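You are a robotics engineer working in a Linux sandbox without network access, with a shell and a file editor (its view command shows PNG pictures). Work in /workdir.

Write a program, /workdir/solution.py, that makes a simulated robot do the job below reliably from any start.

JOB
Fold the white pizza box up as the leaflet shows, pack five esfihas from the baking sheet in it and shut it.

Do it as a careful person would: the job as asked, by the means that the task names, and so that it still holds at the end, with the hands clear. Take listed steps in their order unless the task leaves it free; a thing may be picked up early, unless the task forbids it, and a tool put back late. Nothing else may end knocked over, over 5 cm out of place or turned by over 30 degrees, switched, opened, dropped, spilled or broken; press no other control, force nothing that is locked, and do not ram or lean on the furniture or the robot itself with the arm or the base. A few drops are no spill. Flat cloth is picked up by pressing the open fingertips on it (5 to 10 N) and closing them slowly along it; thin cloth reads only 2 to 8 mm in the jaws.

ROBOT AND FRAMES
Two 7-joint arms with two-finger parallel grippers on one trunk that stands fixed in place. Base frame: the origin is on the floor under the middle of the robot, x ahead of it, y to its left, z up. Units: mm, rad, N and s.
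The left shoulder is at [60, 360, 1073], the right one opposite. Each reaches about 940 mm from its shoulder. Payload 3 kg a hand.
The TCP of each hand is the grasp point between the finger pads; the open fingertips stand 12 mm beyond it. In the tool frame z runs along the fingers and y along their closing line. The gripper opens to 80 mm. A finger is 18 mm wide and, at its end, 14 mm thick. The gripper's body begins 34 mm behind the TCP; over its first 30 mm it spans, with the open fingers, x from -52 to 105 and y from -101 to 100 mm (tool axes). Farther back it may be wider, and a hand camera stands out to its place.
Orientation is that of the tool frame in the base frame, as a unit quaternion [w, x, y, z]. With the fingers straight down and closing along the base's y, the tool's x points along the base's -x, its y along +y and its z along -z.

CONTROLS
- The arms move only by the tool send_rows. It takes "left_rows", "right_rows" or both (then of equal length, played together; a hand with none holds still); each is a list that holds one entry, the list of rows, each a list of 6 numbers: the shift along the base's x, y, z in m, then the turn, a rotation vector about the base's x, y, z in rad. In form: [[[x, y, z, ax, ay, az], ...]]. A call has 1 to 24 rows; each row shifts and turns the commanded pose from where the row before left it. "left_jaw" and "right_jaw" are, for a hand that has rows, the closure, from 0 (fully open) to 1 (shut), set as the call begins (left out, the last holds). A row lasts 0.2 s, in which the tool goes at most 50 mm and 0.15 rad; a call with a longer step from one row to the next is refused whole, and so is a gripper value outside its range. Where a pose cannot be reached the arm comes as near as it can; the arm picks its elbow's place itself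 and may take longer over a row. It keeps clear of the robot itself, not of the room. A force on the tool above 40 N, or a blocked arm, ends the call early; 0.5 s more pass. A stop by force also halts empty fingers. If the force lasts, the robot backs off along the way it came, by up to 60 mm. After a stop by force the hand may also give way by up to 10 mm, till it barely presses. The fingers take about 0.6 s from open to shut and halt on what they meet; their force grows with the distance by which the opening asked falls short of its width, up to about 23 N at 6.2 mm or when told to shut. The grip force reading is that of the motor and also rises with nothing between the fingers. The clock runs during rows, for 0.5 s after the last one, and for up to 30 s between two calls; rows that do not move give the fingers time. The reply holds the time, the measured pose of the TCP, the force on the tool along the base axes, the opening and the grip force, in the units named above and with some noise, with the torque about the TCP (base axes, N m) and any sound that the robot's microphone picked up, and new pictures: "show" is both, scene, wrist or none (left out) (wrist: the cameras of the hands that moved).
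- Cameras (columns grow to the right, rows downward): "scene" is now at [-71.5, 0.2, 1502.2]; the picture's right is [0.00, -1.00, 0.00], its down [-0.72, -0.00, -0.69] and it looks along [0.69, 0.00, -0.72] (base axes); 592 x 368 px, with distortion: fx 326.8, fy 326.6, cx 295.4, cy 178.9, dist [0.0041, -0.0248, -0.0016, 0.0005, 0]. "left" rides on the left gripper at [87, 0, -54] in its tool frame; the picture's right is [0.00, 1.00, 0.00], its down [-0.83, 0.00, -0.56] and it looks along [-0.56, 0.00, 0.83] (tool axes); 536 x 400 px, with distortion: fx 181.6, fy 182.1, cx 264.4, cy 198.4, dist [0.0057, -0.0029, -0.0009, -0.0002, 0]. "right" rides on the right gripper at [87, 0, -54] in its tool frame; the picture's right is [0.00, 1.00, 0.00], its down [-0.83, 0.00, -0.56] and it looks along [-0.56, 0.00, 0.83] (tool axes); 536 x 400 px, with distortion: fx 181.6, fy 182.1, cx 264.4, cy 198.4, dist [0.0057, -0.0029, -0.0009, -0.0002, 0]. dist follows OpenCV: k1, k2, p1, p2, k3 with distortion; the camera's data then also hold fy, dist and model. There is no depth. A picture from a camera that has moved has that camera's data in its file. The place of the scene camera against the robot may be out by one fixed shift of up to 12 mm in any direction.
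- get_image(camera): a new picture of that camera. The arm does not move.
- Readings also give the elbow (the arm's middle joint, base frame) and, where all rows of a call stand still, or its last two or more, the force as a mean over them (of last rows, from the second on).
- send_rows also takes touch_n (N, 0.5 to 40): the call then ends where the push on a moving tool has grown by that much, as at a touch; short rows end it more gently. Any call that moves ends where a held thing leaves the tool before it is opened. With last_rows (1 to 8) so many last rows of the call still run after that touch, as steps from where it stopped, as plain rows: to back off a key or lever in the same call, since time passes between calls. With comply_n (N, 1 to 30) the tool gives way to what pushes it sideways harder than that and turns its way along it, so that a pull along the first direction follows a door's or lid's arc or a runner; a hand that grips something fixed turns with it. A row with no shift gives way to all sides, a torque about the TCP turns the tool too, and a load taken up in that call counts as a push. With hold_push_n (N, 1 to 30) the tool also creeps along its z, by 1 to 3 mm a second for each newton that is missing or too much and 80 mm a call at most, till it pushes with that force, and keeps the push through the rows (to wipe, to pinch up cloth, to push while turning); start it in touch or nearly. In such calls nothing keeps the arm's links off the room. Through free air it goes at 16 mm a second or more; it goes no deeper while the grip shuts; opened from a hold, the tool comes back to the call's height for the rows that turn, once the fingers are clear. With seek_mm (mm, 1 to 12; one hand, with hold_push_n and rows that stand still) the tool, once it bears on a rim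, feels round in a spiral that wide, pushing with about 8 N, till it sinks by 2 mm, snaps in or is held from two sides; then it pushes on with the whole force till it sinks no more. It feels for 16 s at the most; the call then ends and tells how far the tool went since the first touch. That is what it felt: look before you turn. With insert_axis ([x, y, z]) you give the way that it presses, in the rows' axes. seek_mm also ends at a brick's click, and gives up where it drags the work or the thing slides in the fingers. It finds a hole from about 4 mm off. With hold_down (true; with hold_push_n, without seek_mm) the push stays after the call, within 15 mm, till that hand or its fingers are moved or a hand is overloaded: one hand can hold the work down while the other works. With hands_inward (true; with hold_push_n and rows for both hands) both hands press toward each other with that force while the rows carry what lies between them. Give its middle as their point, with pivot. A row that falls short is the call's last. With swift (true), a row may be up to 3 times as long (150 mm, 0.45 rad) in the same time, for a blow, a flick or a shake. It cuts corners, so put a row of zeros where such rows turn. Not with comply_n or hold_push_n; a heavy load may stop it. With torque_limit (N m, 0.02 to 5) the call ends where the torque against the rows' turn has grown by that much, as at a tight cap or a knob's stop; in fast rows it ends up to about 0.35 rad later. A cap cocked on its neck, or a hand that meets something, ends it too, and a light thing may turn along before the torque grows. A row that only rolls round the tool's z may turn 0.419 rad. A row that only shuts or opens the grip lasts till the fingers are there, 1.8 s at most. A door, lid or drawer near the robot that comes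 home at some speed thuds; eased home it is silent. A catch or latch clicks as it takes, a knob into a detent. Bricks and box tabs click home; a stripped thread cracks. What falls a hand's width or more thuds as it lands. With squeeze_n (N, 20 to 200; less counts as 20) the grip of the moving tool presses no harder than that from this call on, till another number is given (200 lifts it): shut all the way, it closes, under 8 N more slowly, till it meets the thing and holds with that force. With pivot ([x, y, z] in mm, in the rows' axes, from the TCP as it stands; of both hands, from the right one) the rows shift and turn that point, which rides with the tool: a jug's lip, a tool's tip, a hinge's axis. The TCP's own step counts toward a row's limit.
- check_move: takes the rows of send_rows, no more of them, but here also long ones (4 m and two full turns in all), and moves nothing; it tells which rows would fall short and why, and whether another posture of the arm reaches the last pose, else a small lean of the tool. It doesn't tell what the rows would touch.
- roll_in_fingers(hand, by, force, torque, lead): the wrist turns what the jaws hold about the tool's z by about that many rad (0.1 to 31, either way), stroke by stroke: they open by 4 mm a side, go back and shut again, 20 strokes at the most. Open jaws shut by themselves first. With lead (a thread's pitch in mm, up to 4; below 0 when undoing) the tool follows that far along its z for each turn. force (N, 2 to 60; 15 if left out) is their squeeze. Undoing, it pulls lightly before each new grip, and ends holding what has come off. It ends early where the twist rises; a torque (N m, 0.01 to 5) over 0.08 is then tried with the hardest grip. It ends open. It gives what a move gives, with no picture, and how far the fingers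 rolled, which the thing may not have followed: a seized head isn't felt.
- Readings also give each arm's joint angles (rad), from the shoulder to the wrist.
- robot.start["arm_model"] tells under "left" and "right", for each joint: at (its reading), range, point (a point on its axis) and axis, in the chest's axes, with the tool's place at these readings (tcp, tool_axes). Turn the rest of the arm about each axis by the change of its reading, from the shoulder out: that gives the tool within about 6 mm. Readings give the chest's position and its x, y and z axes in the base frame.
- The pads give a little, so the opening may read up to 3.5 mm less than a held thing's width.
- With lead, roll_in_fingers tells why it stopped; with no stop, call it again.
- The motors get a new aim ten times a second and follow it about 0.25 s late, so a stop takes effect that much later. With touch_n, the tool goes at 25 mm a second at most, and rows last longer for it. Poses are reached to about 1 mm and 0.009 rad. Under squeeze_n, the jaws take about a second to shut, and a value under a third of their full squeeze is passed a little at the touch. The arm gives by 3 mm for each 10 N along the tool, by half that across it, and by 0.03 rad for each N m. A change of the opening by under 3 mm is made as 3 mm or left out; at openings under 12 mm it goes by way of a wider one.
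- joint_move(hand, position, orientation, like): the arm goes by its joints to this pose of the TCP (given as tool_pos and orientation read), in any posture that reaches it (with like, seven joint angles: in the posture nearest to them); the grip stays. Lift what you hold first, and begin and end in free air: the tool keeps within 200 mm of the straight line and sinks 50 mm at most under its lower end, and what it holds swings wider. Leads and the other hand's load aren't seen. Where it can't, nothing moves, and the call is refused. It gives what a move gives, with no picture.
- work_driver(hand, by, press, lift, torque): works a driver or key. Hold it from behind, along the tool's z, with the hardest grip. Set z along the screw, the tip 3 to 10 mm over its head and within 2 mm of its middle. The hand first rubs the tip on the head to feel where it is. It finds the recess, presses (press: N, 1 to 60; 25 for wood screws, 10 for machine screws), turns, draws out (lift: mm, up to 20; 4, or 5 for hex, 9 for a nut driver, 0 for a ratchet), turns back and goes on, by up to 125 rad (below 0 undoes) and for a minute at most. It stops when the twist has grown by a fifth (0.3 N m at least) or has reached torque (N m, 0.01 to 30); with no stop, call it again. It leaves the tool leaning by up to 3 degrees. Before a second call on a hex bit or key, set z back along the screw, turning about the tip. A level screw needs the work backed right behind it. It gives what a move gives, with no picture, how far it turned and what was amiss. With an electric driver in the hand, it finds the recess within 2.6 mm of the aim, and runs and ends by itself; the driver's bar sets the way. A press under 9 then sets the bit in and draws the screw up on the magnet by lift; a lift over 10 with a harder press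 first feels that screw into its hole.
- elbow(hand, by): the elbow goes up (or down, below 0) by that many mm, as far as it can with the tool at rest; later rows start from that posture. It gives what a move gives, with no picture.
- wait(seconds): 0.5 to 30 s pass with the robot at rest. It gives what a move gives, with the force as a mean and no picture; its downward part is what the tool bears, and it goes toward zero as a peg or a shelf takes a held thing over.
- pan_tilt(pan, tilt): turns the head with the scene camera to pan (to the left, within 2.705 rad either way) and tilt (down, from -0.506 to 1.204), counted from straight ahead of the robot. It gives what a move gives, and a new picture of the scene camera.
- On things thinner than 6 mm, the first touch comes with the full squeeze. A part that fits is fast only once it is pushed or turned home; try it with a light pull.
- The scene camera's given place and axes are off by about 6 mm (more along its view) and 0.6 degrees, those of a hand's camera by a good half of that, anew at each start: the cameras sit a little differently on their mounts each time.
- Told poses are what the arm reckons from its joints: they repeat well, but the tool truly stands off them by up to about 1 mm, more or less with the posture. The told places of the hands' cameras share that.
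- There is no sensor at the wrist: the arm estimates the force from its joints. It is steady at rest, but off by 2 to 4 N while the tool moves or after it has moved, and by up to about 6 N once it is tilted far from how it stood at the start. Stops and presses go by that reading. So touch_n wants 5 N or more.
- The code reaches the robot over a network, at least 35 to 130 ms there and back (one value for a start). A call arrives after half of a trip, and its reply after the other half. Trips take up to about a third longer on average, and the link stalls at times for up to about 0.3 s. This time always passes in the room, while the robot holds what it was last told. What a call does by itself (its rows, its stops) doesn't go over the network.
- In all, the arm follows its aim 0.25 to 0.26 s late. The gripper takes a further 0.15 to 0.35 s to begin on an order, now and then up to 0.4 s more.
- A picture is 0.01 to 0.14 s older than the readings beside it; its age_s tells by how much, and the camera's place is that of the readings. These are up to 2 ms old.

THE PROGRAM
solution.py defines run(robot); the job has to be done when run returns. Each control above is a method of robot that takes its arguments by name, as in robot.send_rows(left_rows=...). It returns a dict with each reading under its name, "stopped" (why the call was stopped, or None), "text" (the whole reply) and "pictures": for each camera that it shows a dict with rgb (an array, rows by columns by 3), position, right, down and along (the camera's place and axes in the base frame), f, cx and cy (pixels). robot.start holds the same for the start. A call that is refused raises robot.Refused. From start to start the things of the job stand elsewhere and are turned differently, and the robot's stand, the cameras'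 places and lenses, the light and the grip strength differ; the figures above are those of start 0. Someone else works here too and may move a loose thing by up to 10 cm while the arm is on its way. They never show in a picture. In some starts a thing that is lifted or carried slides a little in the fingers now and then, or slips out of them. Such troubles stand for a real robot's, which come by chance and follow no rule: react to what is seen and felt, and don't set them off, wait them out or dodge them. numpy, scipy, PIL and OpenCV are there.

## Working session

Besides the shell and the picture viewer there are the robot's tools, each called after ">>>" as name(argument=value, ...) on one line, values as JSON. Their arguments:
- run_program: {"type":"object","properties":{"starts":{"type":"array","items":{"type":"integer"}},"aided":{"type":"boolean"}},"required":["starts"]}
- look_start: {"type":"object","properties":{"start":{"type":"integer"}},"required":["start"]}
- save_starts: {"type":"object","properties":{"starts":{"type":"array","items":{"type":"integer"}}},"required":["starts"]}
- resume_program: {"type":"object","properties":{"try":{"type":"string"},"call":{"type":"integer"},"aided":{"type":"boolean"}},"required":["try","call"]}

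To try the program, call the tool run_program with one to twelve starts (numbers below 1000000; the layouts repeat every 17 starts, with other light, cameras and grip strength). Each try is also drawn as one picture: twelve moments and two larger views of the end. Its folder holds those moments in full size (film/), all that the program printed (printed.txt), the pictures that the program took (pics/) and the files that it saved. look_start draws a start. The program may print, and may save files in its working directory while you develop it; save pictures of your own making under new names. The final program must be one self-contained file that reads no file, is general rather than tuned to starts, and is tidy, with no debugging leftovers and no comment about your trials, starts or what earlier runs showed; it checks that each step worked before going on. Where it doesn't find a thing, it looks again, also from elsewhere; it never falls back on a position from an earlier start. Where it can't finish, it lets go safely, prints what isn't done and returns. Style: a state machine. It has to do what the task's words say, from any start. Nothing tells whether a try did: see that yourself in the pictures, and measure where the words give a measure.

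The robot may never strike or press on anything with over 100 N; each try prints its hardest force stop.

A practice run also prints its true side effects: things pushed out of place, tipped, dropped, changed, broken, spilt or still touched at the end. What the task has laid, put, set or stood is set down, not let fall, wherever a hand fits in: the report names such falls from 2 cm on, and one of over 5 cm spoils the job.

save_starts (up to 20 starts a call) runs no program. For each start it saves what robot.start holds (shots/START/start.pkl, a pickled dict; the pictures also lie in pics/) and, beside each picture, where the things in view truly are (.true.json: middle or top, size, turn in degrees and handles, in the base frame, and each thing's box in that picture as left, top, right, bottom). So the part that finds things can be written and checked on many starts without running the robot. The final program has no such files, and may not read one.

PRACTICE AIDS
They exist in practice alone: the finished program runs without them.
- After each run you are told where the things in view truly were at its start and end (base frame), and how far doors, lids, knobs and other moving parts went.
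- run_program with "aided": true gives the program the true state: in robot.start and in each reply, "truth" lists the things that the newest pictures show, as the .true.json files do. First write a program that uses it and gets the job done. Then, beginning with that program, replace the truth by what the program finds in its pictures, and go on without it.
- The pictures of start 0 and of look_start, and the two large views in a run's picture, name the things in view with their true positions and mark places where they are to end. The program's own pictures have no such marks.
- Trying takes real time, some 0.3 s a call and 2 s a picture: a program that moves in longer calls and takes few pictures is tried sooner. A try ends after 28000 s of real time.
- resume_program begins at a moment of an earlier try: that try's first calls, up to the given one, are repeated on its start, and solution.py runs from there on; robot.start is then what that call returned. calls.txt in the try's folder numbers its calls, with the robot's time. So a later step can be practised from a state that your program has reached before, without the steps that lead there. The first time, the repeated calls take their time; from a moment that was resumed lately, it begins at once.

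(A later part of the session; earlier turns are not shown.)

```bash
cd /workdir; wc -l *.py; ls runs | tail -5
```

```text
    9 e.py
   24 ik.py
   85 lib.py
   99 lib2.py
   13 mont.py
  258 solution.py
   41 steps.py
  150 steps2.py
   14 vis.py
  693 total
051_start13
052_start13
053_start13
054_start13
055_start13
```

```bash
cd /workdir; cat lib2.py; cat steps2.py
```

```text
import numpy as np
from scipy.spatial.transform import Rotation as Rot
np.set_printoptions(precision=1,suppress=True,linewidth=200)
def q2R(q): return Rot.from_quat([q[1],q[2],q[3],q[0]]).as_matrix()
DOWN=np.diag([-1.,1,-1])
def rv(v): return Rot.from_rotvec(v).as_matrix()
def vr(R): return Rot.from_matrix(R).as_rotvec()
def Rx(d): return rv([np.radians(d),0,0])
def Ry(d): return rv([0,np.radians(d),0])
def Rz(d): return rv([0,0,np.radians(d)])
A=lambda *v: np.array(v,float)
sind=lambda a: np.sin(np.radians(a))
cosd=lambda a: np.cos(np.radians(a))
X,Y,Z=np.eye(3)
L,R_='left','right'
def tool(cam,lx=0,ly=0):
    "hand pointing down, camera towards heading cam, top leaning lx/ly degrees towards +x/+y"
    return Rx(-ly)@Ry(lx)@Rz(cam-180)@DOWN
class Frame:
    def __init__(s,c,B): s.c,s.B=np.array(c,float),B
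    def W(s,p): return s.c+s.B@np.asarray(p,float)
    def loc(s,p): return s.B.T@(np.asarray(p)-s.c)
    def tip(s,p,R,off=(0,0,12)):
        Rw=s.B@R; return s.W(p)-Rw@A(*off),Rw
    def sub(s,p,R=np.eye(3)): return Frame(s.W(p),s.B@R)
SHORTN={'left side':'LS','right side':'RS','left front ear':'LFE','right front ear':'RFE','left back ear':'LBE','right back ear':'RBE','front wall':'FW','wall top':'WT','inner wall':'IW','back wall':'BW','lid':'LID','left lid wing':'LW','right lid wing':'RW','lid flap':'FL'}
class Bot:
    def __init__(s,robot):
        s.robot=robot; s.r={}; s.T={}; s.fresh=set(); s.note(robot.start); s.f=None; s.last={}
        if 'left_tool_pos' not in s.r: s.note(robot.wait(seconds=0.5))
        s.cmd={h:s.pose(h) for h in('left','right')}
    def truth(s,tr):
        for t in tr or []:
            k=t['name'].replace('white pizza box','').strip() or 'box'; s.T[k]=t; s.fresh.add(k)
    def note(s,r):
        s.r={**s.r,**r}
        if r.get('truth'): s.fresh=set(); s.truth(r['truth'])
        return r
    def pose(s,h): return np.array(s.r[h+'_tool_pos']),q2R(s.r[h+'_orientation'])
    def F(s,h): return np.array(s.r[h+'_ft_force'])
    def gap(s,h): return s.r[h+'_finger_gap']
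    def sync(s,h): s.cmd[h]=s.pose(h)
    def angles(s,every=False):
        out=[]
        for k,t in s.T.items():
            if 'now' in t and k in s.fresh and (abs(t['now']-s.last.get(k,0))>1.5 or every and abs(t['now'])>1):
                out.append(f"{SHORTN.get(k,k)}={t['now']:.0f}"); s.last[k]=t['now']
        if 'box' in s.fresh:
            t=s.T['box']; out.append("box %d %d %d y%d t%d"%(*t['centre'],t['yaw'],t['tilt']))
        return ' '.join(out)
    def move(s,ways,jaws={},step=45,turn=0.14,**kw):
        rows={h:[] for h in ways}; cur={h:s.cmd[h] for h in ways}
        for i in range(len(next(iter(ways.values())))):
            d={h:(ways[h][i][0]-cur[h][0],vr(ways[h][i][1]@cur[h][1].T)) for h in ways}
            n=int(max(1,*[np.ceil(max(np.linalg.norm(a)/step,np.linalg.norm(w)/turn)) for a,w in d.values()]))
            for h,(a,w) in d.items(): rows[h]+=[list(a/n/1000)+list(w/n)]*n; cur[h]=ways[h][i]
        for i in range(0,len(next(iter(rows.values()))),24):
            a={h+'_rows':[rows[h][i:i+24]] for h in ways}; a.update({h+'_jaw':j for h,j in jaws.items() if j is not None})
            s.note(s.robot.send_rows(**a,**kw))
            if s.r['stopped']:
                if 'touch_n' not in kw: print('  STOP',s.r['stopped'][:120])
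                for h in ways: s.sync(h)
                return False
        ok=True
        for h in ways:
            s.cmd[h]=cur[h]; e=s.pose(h)[0]-cur[h][0]; w=np.degrees(np.linalg.norm(vr(s.pose(h)[1]@cur[h][1].T)))
            if (np.linalg.norm(e)>12 or w>6) and 'hold_push_n' not in kw:
                print('  SHORT',h,e,round(w),s.r['text'].split('time_s')[0][:160]); s.sync(h); ok=False
        snd=[l for l in s.r['text'].split('\n') if 'sound' in l.lower() or 'heard' in l.lower()]
        if snd: print('  ',snd)
        return ok
    def path(s,h,way,jaw=None,**kw): return s.move({h:way},{h:jaw},**kw)
    def go(s,h,pose,**kw): return s.path(h,[pose],**kw)
    def still(s,h,n,jaw=None,**kw):
        a={h+'_rows':[[[0]*6]*n]}
        if jaw is not None: a[h+'_jaw']=jaw
        return s.note(s.robot.send_rows(**a,**kw))
    def grip(s,h,gap,n=4):
        s.still(h,n,jaw=1-gap/80)
        if gap>0: s.sync(h)
    def back(s,h,d):
        p,R=s.cmd[h]; return p-d*R[:,2],R
    def shifted(s,h,v):
        p,R=s.cmd[h]; return p+v,R
    def pic(s,c): return s.note(s.robot.get_image(camera=c))['pictures'][c]
    def all(s):
        s.truth(s.robot.check_move(left_rows=[[[0]*6]]).get('truth')); return s.angles(True)
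    def frame(s):
        s.all(); t=s.T['box']; s.f=Frame(A(t['centre'][0],t['centre'][1],740),Rz(t['yaw'])); return s.f
    def tipat(s,h,off=(0,0,12)):
        p,R=s.pose(h); return p+R@A(*off)
    def log(s,tag,*hs):
        print(tag,*[f"{h[0]} {s.f.loc(s.tipat(h))} F{s.f.B.T@s.F(h)} g{s.gap(h):.0f}" for h in hs],'|',s.angles())
    def hold(s,h,f,p,R,n=20,jaw=0):
        s.path(h,[f.tip((*p,80),R),f.tip((*p,10),R)],jaw=jaw)
        s.go(h,f.tip((*p,-4),R),touch_n=6,step=4)
        s.still(h,8,hold_push_n=n,hold_down=True)
    def unhold(s,h,dz=70):
        s.sync(h); s.go(h,s.shifted(h,Z*dz),step=25); s.sync(h)
SIDE={R_:-1,L:1}
def gt(f,h,th,rt,y=0,back=0):
    "pose of hand h holding its side wall at th degrees"
    s=SIDE[h]
    return f.tip(A(s*(96.4+(rt+back)*cosd(th)),y,1.4+(rt+back)*sind(th)),tool(90*s,lx=s*(90-th)))
def between(f,g,k):
    return Frame(f.c+(g.c-f.c)*k,rv(vr(g.B@f.B.T)*k)@f.B)
def near_side(b,f,work):
    h=R_
    b.path(h,[gt(f,h,60,12,back=100),gt(f,h,35,12,back=55)],jaw=0.1)
    b.go(h,gt(f,h,35,12)); b.grip(h,0,5); b.log('shut',h)
    g=f.sub((40,0,3))
    b.path(h,[gt(g,h,t,17) for t in (50,80,100,118,90,58,42)],step=20,turn=0.12); b.log('gt',h)
    up=g.sub((0,0,77)); air=work.sub((0,0,80))
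    b.path(h,[gt(between(up,air,k),h,t,17) for k,t in ((0,38),(.25,34),(.5,30),(.75,30),(1,30))],step=25); b.f=work; b.log('air',h)
def far_side(b,f):
    h=L; air=f.sub((0,0,80))
    b.path(h,[gt(air.sub((50,0,0)),h,70,12,back=90),gt(air.sub((50,0,0)),h,42,12)],jaw=0)
    b.go(h,gt(air,h,42,12)); b.log('at',h); b.pic(L); b.grip(h,0,5); b.log('shut',h,R_)
    st=[(60,50),(30,65),(3,80),(3,100),(3,120),(3,90),(1,62)]
    b.move({h:[gt(f.sub((0,0,z)),h,t,15) for z,t in st],R_:[gt(f.sub((0,0,z)),R_,30+(80-z)/3,17) for z,t in st]},step=20,turn=0.12); b.log('gt',h,R_)
    b.grip(h,40); b.go(h,b.back(h,50)); b.log('off',h)
def pushover(b,h,f,r=33,y=-35):
    s=SIDE[h]; R=tool(0 if s>0 else 180)
    P=lambda u,z: f.tip((s*(96.4-u+9),y,1.4+z),R)
    pt=lambda t:(-r*cosd(t)-1.4*sind(t),r*sind(t)-1.4*cosd(t))
    b.path(h,[P(-40,75),P(-40,22)],jaw=1); F0=b.F(h)
    b.path(h,[P(-26,22),P(-12,28)]+[P(*pt(t)) for t in (90,105,120,135,142)],step=10); b.log('over',h)
    for i in range(4):
        Fz=(b.F(h)-F0)[2]
        if Fz>13: break
        b.go(h,b.shifted(h,-Z*min(3.5,(17-Fz)/2.8))); b.log('over',h)
    b.path(h,[P(*pt(t)) for t in (115,95)]+[P(-18,36),P(-18,80)],step=20); b.log('off',h)
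def nudge(b,h,f,y=-35):
    s=SIDE[h]; R=tool(0 if s>0 else 180)
    P=lambda u,z: f.tip((s*(96.4-u+9),y,1.4+z),R)
    b.path(h,[P(-32,80),P(-32,26),P(-1,28),P(-25,28),P(-25,80)],step=20); b.log('nudge',h)
def ear(b,h,f,e,a,ang,r=33,u=18):
    "fold the ear at end e (+1 back, -1 front) of hand h's side, which stands at a degrees"
    s=SIDE[h]; g=f.sub((s*96.4,e*98.3,1.4),Ry(s*(90-a))); R=tool(0 if s>0 else 180)
    def P(t,gap=0,up=0):
        d=A(-s*sind(t),e*cosd(t),0); n=A(s*cosd(t),e*sind(t),0)
        return g.tip(r*d+n*(1.35+gap+9*abs(n[0])+13.3*abs(n[1]))+Z*(u+up),R)
    b.path(h,[P(0,12,55),P(0,12,9)],jaw=1)
    b.path(h,[P(t,0,5*(t<40)) for t in np.linspace(15,ang,7)],step=15); b.log('ear',h)
    b.path(h,[P(ang-25),P(ang-25,0,55)],step=25); b.log('off',h)

def straddle(b,f,y=55,n=20):
    h=L; R=tool(90)
    b.path(h,[f.tip((112,y,90),R),f.tip((112,y,12),R)],jaw=0.35)
    b.go(h,f.tip((96.4,y,5.5),R)); b.grip(h,0)
def press(b,h,n=20):
    b.go(h,b.shifted(h,-Z*3),step=4); b.still(h,6,hold_push_n=n,hold_down=True); b.log('hold',h)
def lift_front(b,f,x=-10):
    h=R_
    def P(y,z,lean):
        R=tool(180,lx=-10,ly=-lean); off=A(0,40,12)
        if (R@off)[1]>0: off[1]=-40
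        return f.tip((x,y,z),R,off)
    home=f.tip((96.4,55,5.5),tool(90))
    b.go(L,b.shifted(L,Z*12)); b.sync(L)
    b.go(L,(home[0]+Z*42+f.B@A(-5,0,0),home[1]),step=15); b.log('raised',L)
    b.go(h,P(-215,70,35),jaw=0); b.sync(h)
    b.path(h,[P(-215,12,35),P(-181,11,35)],step=25); b.log('under',h)
    b.go(L,home,step=15); press(b,L); b.log('down',h)
    arc=lambda t,k,lean:P(-101.6-(86.4-k)*cosd(t)-4*sind(t),(86.4-k)*sind(t)+1.4-4*cosd(t),lean)
    b.path(h,[arc(t,9,35) for t in (20,30,40)],step=10)
    b.path(h,[arc(55,12,30),arc(70,14,20),arc(80,14,15)],step=15); b.log('lift',h,L)
    b.path(h,[arc(55,12,20),P(-185,45,10),P(-195,100,0)],step=25); b.log('off',h)
def lg(b,tag,h=R_):
    b.last={k:v for k,v in b.last.items() if k not in('front wall','wall top','inner wall')}
    print(tag,b.f.loc(b.tipat(h)),'F',b.f.B.T@b.F(h),'g%.0f'%b.gap(h),b.angles())
def roll_front(b,f):
    h=R_; G=45
    ori=lambda cam,t: tool(cam)@Rx(-t)
    def P(y,z,t,xb):
        return f.tip((xb+G*cosd(t)*cosd(20),y,z),ori(70,t),(9,G/2,12))
    b.go(h,P(-200,100,20,-113),jaw=1-G/80); b.sync(h)
    b.path(h,[P(-200,40,20,-113),P(-172,42,20,-113),P(-155,54,25,-113),P(-135,61,32,-113),P(-107,63,35,-113)],step=15); lg(b,'up')
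    b.go(h,P(-103,62,35,-96),step=8); lg(b,'side'); b.pic(h)
    for y,z,t in ((-91,62,35),(-83,59.5,33),(-75,55,29),(-68,48.5,22),(-64,40.5,15)):
        b.go(h,P(y,z,t,-96),step=6); lg(b,'d')
        if np.linalg.norm(b.F(h))>27: return
    x=-96+G*cosd(15)*cosd(20)-3
    Q=lambda cam,t,y,z=40: f.tip((x,y,z),ori(cam,t),(0,G/2,12))
    b.path(h,[Q(70,4,-72.5),Q(70,-7,-72.5,41.5),Q(105,-7,-72,41.5),Q(145,-7,-69,41.5),Q(180,-7,-66,41),Q(180,0,-65)],step=8,turn=0.12); lg(b,'turned'); b.pic(h)
    for g,z in ((39,34),(33,25),(26,17),(18,13),(0,12)):
        b.go(h,f.tip((x,-103+max(g,9)/2,z),tool(180)),jaw=1-g/80,step=4); lg(b,'c')
        if np.linalg.norm(b.F(h))>30: return
    b.still(h,4); lg(b,'shut')
    b.grip(h,40); b.go(h,b.shifted(h,Z*70)); b.log('off',h)
def holder(f,x=-57,z=15): return f.tip((x,-98.3,z),tool(180))
def pitched(f,t): return f.sub((0,-103,0),Rx(t)).sub((0,103,0))
def flap_pose(f,be,ph,rt=15,back=0,x=0):
    O=A(x,101.6+233.4*cosd(be),1.4+233.4*sind(be))
    return f.tip(O+(rt+back)*A(0,cosd(ph),sind(ph)),tool(180,ly=90-ph))
def polar(r,a): return A(0,101.6+r*cosd(a),1.4+r*sind(a))
def backhand(f,p,lean=48,g=80):
    return f.tip(p,tool(180,ly=lean),(0,-g/2-13.3,12))
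def raise_lid(b,f0,f):
    d=A(0,cosd(42),sind(42)); n=A(0,-sind(42),cosd(42))
    E=lambda t,be: f.loc(pitched(f,t).W(polar(263,be)))
    b.go(L,b.shifted(L,Z*10)); b.grip(L,40); b.go(L,b.shifted(L,Z*100)); b.sync(L)
    b.go(L,backhand(f,E(25,-4)+40*d-25*n),jaw=0); b.sync(L)
    b.path(R_,[holder(between(f0,f,k).sub((0,0,2))) for k in (.33,.66,1)],step=15); b.f=f; b.log('moved',R_)
    b.go(R_,holder(pitched(f,25)),turn=0.08); b.log('pitched',R_)
    b.go(L,backhand(f,E(25,-4)-25*d-25*n),step=25); b.log('at',L)
    st=[(19,6),(13,16),(6,27),(0,37)]
    b.move({R_:[holder(pitched(f,t)) for t,a in st],L:[backhand(f,E(t,a)-25*d) for t,a in st]},step=20,turn=0.08); press(b,R_)
    b.path(L,[backhand(f,polar(*p)) for p in ((238,50),(236,65),(236,80),(236,93),(170,93),(115,94))],step=30); b.log('up',L,R_); print(b.all())
    b.path(L,[backhand(f,polar(*p)) for p in ((112,102),(110,110))],step=10); b.log('pushed',L,R_); print(b.all())
    b.path(L,[backhand(f,polar(*p)) for p in ((115,98),(236,95),(236,80),(236,65),(238,48),(290,42))],step=35); b.log('off',L); print(b.all())
def lid_frame(b,f):
    t=b.T['lid']; lam=t['now']; m=f.loc(A(*t['centre']))
    bs=np.arange(0,95,.25); e=[np.hypot(101.6+41.3*cosd(a)+96*cosd(a+lam)-m[1],1.4+41.3*sind(a)+96*sind(a+lam)-m[2]) for a in bs]
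    be=bs[np.argmin(e)]; print('BW %.0f LID %.0f'%(be,lam)); return f.sub(polar(41.3,be),Rx(be+lam)),be,lam
def fold_flap(b,f):
    g,be,lam=lid_frame(b,f); a=be+lam*.82
    b.path(L,[flap_pose(f,a,a,back=70)],step=35); b.sync(L); b.go(L,flap_pose(f,a,a,rt=14),step=25); b.grip(L,0,5); b.log('shut',L)
    b.path(L,[flap_pose(f,q,p,rt=14) for q,p in ((a,a+30),(45,110),(40,135),(35,155))],step=30); b.log('flap',L,R_); print(b.all())
    b.go(L,flap_pose(f,48,112),step=30); b.grip(L,40); b.go(L,b.back(L,60)); b.log('off',L); print(b.all())
def wing_pose(g,s,th,r,u=164,cam=-1,n=0):
    "fingertips at r from the wing's crease, pointing down the lid, closing across a wing that stands at th"
    d=A(s*cosd(th),0,sind(th)); x=cam*d; z=-Y
    return g.tip(A(s*91.8,u,n)+r*d,np.c_[x,np.cross(z,x),z])
def fold_wing(b,g,s):
    W=lambda th,u=158: wing_pose(g,s,th,26,u,-s)
    b.go(L,W(0,240),jaw=0); b.sync(L); b.go(L,W(0),step=25); b.grip(L,0,5); b.log('shut',L)
    b.path(L,[W(t) for t in range(20,141,20)],turn=0.2*0.7); b.log('rolled',L,R_)
    b.path(L,[W(t) for t in (120,100,80,70)]); b.grip(L,30); b.go(L,W(70,225)); b.log('off',L)
    V=lambda ro,x,n,u=158: wing_pose(g.sub((s*x,0,n)),s,-ro,0,u,-s)
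    b.path(L,[V(0,-8,-5,228),V(60,-8,-5,228)],jaw=0); b.sync(L)
    b.path(L,[V(60,-8,-5),V(60,-8,30)],step=25); b.log('fork',L); b.pic(L)
    b.grip(L,32); b.log('32',L)
    b.go(L,V(30,-14,28)); b.log('r30',L)
    b.go(L,V(0,-14,20),jaw=1,turn=0.07); b.log('flat',L); print(b.all())
    b.grip(L,80); b.go(L,V(0,-14,20,240)); b.log('off',L)
def pinch_flap(b,f):
    g,be,lam=lid_frame(b,f); a=be+lam
    def P(ga,e,u,n,gap):
        H=f.sub(polar(41.3,ga-lam),Rx(ga)).W((0,192.1+u,n-1.35))
        return f.tip(f.loc(H),tool(180,ly=90-e),(0,gap/2,12))
    b.go(L,P(a,45,50,-24,80),jaw=0); b.sync(L)
    b.path(L,[P(a,45,-24,-24,80),P(a+4,45,-24,0,80)],step=25); b.grip(L,52); b.log('caught',L)
    b.path(L,[P(ga,44,-24,0,52) for ga in (a+10,70,90)],step=30); b.log('up',L)
    b.grip(L,32); b.log('32',L)
    b.path(L,[P(ga,e,u,0,32) for ga,e,u in ((80,48,-18),(70,54,-21),(60,60,-26))],step=20); b.log('over',L)
    b.go(L,P(60,60,-30,0,16),jaw=1-16/80,step=3); b.log('16',L)
    b.grip(L,0); b.log('flat',L)
    b.grip(L,80); b.go(L,P(a,60,50,-20,80)); b.log('off',L)
```

```bash
cd /workdir; cat tmp/e_rock.py; cat e.py; ls runs/053_start13 runs/053_start13/film runs/053_start13/pics | head -50; ls tmp; cat mont.py vis.py ik.py
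```

```text
def lg(b,tag,h=R_):
    print(tag,b.f.loc(b.tipat(h)),'F',b.f.B.T@b.F(h),'g%.1f/%.0f'%(b.gap(h),b.r[h+'_gripper_force']),[b.T[k]['now'] for k in ('front wall','wall top','inner wall')], *[l for l in b.r['text'].split('\n') if not l.startswith(('left','right','time','chest','head'))])
def run(robot):
    b=Bot(robot); f=b.frame(); h=R_; x=-56
    b.cmd[h]=(b.cmd[h][0]-Z*2.4,b.cmd[h][1])
    W=lambda g,z,t: f.tip((x,-103.5+g/2,z),tool(180)@Rx(-t))
    for g,z,t in ((39,34,0),(36,22,-2),(33,11,-4),(29,8,-6),(29,12,-6)):
        b.go(h,W(g,z,t),jaw=1-g/80,step=4)
    lg(b,'c')
    b.go(h,W(23,13,-6),jaw=1,step=1); lg(b,'shut')
    for i in range(5):
        z=f.loc(b.tipat(h))[2]
        b.go(h,W(max(9.4,b.gap(h)-5),z+1.5,6),step=2,turn=0.06); lg(b,'up')
        g=b.gap(h); z=f.loc(b.tipat(h))[2]
        b.go(h,W(g+2,z,-10),step=2,turn=0.08); lg(b,'back')
        if g<11.5: break
    b.go(h,W(13,z-5,-12),step=2,turn=0.08); lg(b,'press')
    b.go(h,W(9.4,z-8,0),step=2,turn=0.08); lg(b,'press')
    b.go(h,W(9.4,z-1,0),step=2,turn=0.08); lg(b,'ease')
    b.pic(h)
    b.grip(h,30); b.log('open',h); b.go(h,b.shifted(h,Z*70)); b.log('off',h)
    print(b.all()); b.pic(R_)
def run(robot):
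    b=Bot(robot); f=b.frame(); b.pic('scene')
    pinch_flap(b,f); b.pic('scene')
    g,be,lam=lid_frame(b,f)
    if b.T['lid flap']['now']<78: return
    fold_wing(b,g,1); b.pic('scene')
    g,be,lam=lid_frame(b,f)
    if be+lam<30: return
    fold_wing(b,g,-1); b.pic('scene'); print(b.all()); lid_frame(b,f)
runs/053_start13:
calls.txt
film
film.png
pics
printed.txt
solution.py

runs/053_start13/film:
00_143s.png
01_150s.png
02_150s.png
03_160s.png
04_160s.png
05_168s.png
06_168s.png
07_179s.png
08_179s.png
09_182s.png
10_182s.png
11_182s.png

runs/053_start13/pics:
153_scene.json
153_scene.png
a.png
b.png
e_rock.py
lay.png
lay.py
m.png
m0.png
m1.png
m2.png
t.py
import sys,cv2,numpy as np
# usage: mont.py out cols scale files...
out,cols,sc=sys.argv[1],int(sys.argv[2]),float(sys.argv[3])
ims=[]
for f in sys.argv[4:]:
    im=cv2.imread(f)
    im=cv2.resize(im,None,fx=sc,fy=sc,interpolation=cv2.INTER_CUBIC if sc>1 else cv2.INTER_AREA)
    cv2.putText(im,f.split('/')[-1][:-4],(4,14),cv2.FONT_HERSHEY_SIMPLEX,0.5,(0,255,255),1)
    ims.append(im)
H=max(i.shape[0] for i in ims);W=max(i.shape[1] for i in ims)
ims=[cv2.copyMakeBorder(i,0,H-i.shape[0],0,W-i.shape[1],cv2.BORDER_CONSTANT) for i in ims]
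while len(ims)%cols: ims.append(np.zeros_like(ims[0]))
cv2.imwrite(out,np.vstack([np.hstack(ims[i:i+cols]) for i in range(0,len(ims),cols)]))
import cv2,numpy as np,json,pickle
def project(p,P):
    P=np.asarray(P,float); d=P-np.asarray(p['position'])
    z=d@np.asarray(p['along']); z=np.where(z<1,1e-3,z); x=d@np.asarray(p['right'])/z; y=d@np.asarray(p['down'])/z
    k1,k2,p1,p2,k3=p['dist']; r2=np.minimum(x*x+y*y,4); s=1+k1*r2+k2*r2*r2+k3*r2**3
    xd=x*s+2*p1*x*y+p2*(r2+2*x*x); yd=y*s+p1*(r2+2*y*y)+2*p2*x*y
    return np.stack([p['f']*xd+p['cx'],p['fy']*yd+p['cy']],-1)
def rect(p,org,ex,ey,w,h,res):
    u,v=np.meshgrid(np.arange(int(w/res))*res,np.arange(int(h/res))*res)
    P=np.asarray(org,float)+u[...,None]*np.asarray(ex,float)+v[...,None]*np.asarray(ey,float)
    m=project(p,P).astype(np.float32)
    return cv2.remap(p['rgb'],m[...,0],m[...,1],cv2.INTER_CUBIC)
def load(f):
    p=json.load(open(f[:-4]+'.json')); p['rgb']=cv2.imread(f)[...,::-1].copy(); return p
import pickle,numpy as np
from lib2 import *
from scipy.optimize import least_squares
S=pickle.load(open('shots/13/start.pkl','rb')); M=S['arm_model']
def chain(h):
    m=M[h]; J=[dict(at=a,range=r,point=p,axis=x) for a,r,p,x in zip(m['at'],m['range'],m['point'],m['axis'])]
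    return m,J
def fk(h,q):
    m,J=chain(h); R=np.eye(3); t=np.zeros(3); pts=[]
    for j,qi in zip(J,q):
        p=np.array(j['point']); pts.append(R@p+t)
        Rj=rv(np.array(j['axis'])*(qi-j['at'])); t=t+R@(p-Rj@p); R=R@Rj
    c=np.array(S['chest position'])
    return R@np.array(m['tcp'])+t+c, R@np.array(m['tool_axes']).T, np.array(pts)+c
def ik(h,p,R,q0=None):
    m,J=chain(h); lo=np.array([j['range'][0] for j in J])+0.05; hi=np.array([j['range'][1] for j in J])-0.05
    q0=np.array([j['at'] for j in J]) if q0 is None else q0
    def f(q):
        pp,RR,_=fk(h,q); return np.r_[pp-p,200*vr(RR@R.T),0.3*(q-q0)]
    r=least_squares(f,np.clip(q0,lo+1e-3,hi-1e-3),bounds=(lo,hi),max_nfev=60)
    return np.linalg.norm(r.fun[:6]),r.x
if __name__=='__main__':
    print(M['left'].keys() if isinstance(M['left'],dict) else M['left'])
    m,J=chain('left'); print([j['range'] for j in J]); print(fk('left',[j['at'] for j in J])[:2])
```

View /workdir/start0/pics/000_scene.png

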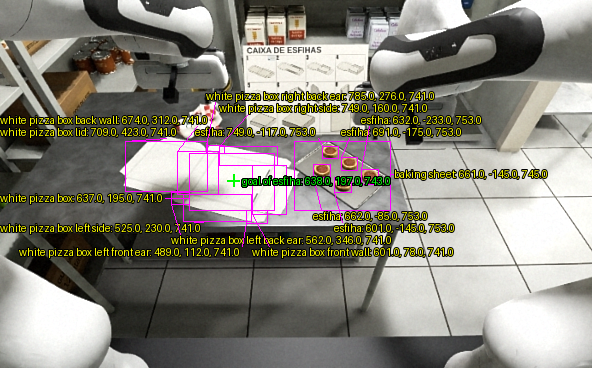

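```bash
cd /workdir; python3 mont.py tmp/m.png 2 1.0 runs/053_start13/film/05_168s.png runs/053_start13/film/11_182s.png; python3 -c "
import cv2; print(cv2.imread('runs/053_start13/film/11_182s.png').shape)"; tail -30 runs/053_start13/calls.txt | cut -c1-150; cat runs/055_start13/printed.txt | cut -c1-200; cat runs/054_start13/printed.txt | cut -c1-200
```

```text
(400, 640, 3)
90 142.8 s send_rows
91 144.1 s send_rows
92 144.2 s check_move
93 144.9 s send_rows
94 146.9 s send_rows
95 148.0 s send_rows
96 150.3 s send_rows
97 152.3 s send_rows
98 154.1 s send_rows
99 155.2 s send_rows
100 157.4 s send_rows
101 158.1 s send_rows
102 159.9 s send_rows
103 163.6 s send_rows
104 163.6 s check_move
105 165.0 s send_rows
106 165.0 s check_move
107 168.4 s send_rows
108 168.4 s check_move
109 168.5 s check_move
110 169.4 s send_rows
111 170.6 s send_rows
112 172.9 s send_rows
113 176.7 s send_rows
114 176.7 s check_move
115 178.7 s send_rows
116 180.4 s send_rows
117 182.1 s send_rows
118 182.2 s check_move
119 182.2 s get_image
BW 32 LID 9
caught l [ -0.4 225.6 172.6] F[-0.5  0.1 -1.3] g52 | box 540 201 742 y0 t0
up l [  0.   91.7 228.1] F[-1.2  1.5 -0.2] g52 | FL=43 LID=17 box 541 201 742 y0 t0
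32 l [ -0.2  91.8 232.5] F[0.9 0.1 2.3] g32 | FL=10 LID=51 box 541 201 741 y0 t0
over l [  0.7 200.  185.6] F[0.7 2.3 5.3] g32 | FL=60 LID=68 box 541 201 741 y0 t0
16 l [  0.8 207.5 182.5] F[-3.7  6.4 15.6] g32 | FL=63 LID=66 box 541 201 741 y0 t0
flat l [  0.8 207.6 182.4] F[-3.5  6.3 15.3] g32 | box 541 201 741 y0 t0
  SHORT left [ -1.3  -7.5 -10.6] 1 
off l [ -1.3 289.5 177.5] F[0.4 0.4 0. ] g80 | FL=46 LID=28 box 541 201 741 y0 t0
BW 12 LID 28
BW 32 LID 9
shut l [116.6 259.2 130.5] F[-0.2  0.8  1. ] g2 | RBE=86 box 540 201 741 y0 t0
rolled l [ 72.3 252.1 144. ] F[3.5 3.2 2.3] g6 r [-56.6 -98.6  15.6] F[-4.8 -2.9 19. ] g9 | FL=28 LID=-53 RW=114 RBE=88 box 542 200 747 y-1 t3
off l [ 99.  283.2 186.4] F[1.1 0.3 0.5] g30 | FL=45 LID=-28 RW=57 BW=25 box 540 202 741 y0 t0
fork l [ 84.  239.5 154.4] F[ 0.1  1.1 -0.1] g80 | RBE=86 box 540 202 741 y0 t0
32 l [ 83.6 239.6 154.2] F[ 0.6  0.8 -0.4] g32 | RFE=90 box 540 202 741 y0 t0
r30 l [ 78.  241.5 153.6] F[ 0.   0.6 -0.4] g32 | box 540 202 741 y0 t0
flat l [ 77.9 246.5 147.6] F[-0.1 -1.7 -1.1] g0 | box 540 202 741 y0 t0
LFE=90 IW=100 FW=90 WT=81 FL=45 LS=88 LID=-28 RS=88 RW=57 RFE=90 box 540 202 741 y0 t0
off l [ 77.6 303.  198. ] F[ 1.3 -1.  -0.8] g80 | box 540 202 741 y0 t0
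BW 24 LID -28
  STOP stopped in row 6 (left hand): the force on the tool passed its limit at 40 N (the readings are from after the stop); the
  STOP stopped in row 3 (left hand): the force on the tool passed its limit at 59 N (the readings are from after the stop); the
shut l [-45.7 341.8  82.7] F[-0.9  2.3  1.8] g0 | FL=48 box 541 202 742 y0 t0
  STOP stopped in row 2 (left hand): the force on the tool passed its limit at 40 N (the readings are from after the stop); the
rolled l [-46.2 342.1  82.7] F[ 0.7  0.8 -0.4] g0 r [-54.6 -97.7  12.8] F[0.4 0.6 1.6] g9 | box 541 202 742 y0 t0
  STOP stopped in row 4 (left hand): the force on the tool passed its limit at 40 N (the readings are from after the stop); the
  STOP stopped in row 3 (left hand): the force on the tool passed its limit at 40 N (the readings are from after the stop); the
off l [-47.5 345.4  82. ] F[1.  1.9 3.1] g30 | box 541 202 742 y0 t0
  STOP stopped in row 2 (left hand): the force on the tool passed its limit at 42 N (the readings are from after the stop); the
  STOP stopped in row 2 (left hand): the arm was blocked (hand on something outside); the commanded pose is now the measured on
fork l [-50.  347.7  82.8] F[ 0.6  0.1 -0.7] g30 | box 541 201 742 y0 t0
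32 l [-49.9 347.7  83. ] F[1.9 0.6 1.3] g30 | box 541 201 741 y0 t0
  STOP stopped in row 2 (left hand): the force on the tool passed its limit at 40 N (the readings are from after the stop); the
r30 l [-51.8 347.1  83.3] F[1.9 1.1 4.2] g30 | box 541 201 742 y0 t0
  STOP stopped in row 1 (left hand): the arm was blocked (hand on something outside); the commanded pose is now the measured on
flat l [-52.4 346.9  83.2] F[0.4 0.3 0. ] g0 | box 541 201 742 y0 t0
LFE=90 IW=100 FW=90 WT=81 FL=48 LS=88 LID=-28 RS=88 LBE=87 box 541 201 742 y0 t0
  STOP stopped in row 2 (left hand): the force on the tool passed its limit at 42 N (the readings are from after the stop); the
off l [-53.4 347.   82.9] F[-0.5 -1.6 -0.5] g80 | box 541 201 742 y0 t0
LFE=90 IW=100 FW=90 WT=81 FL=48 LS=88 LID=-28 RS=88 LBE=87 box 541 201 742 y0 t0
BW 24 LID -28
```

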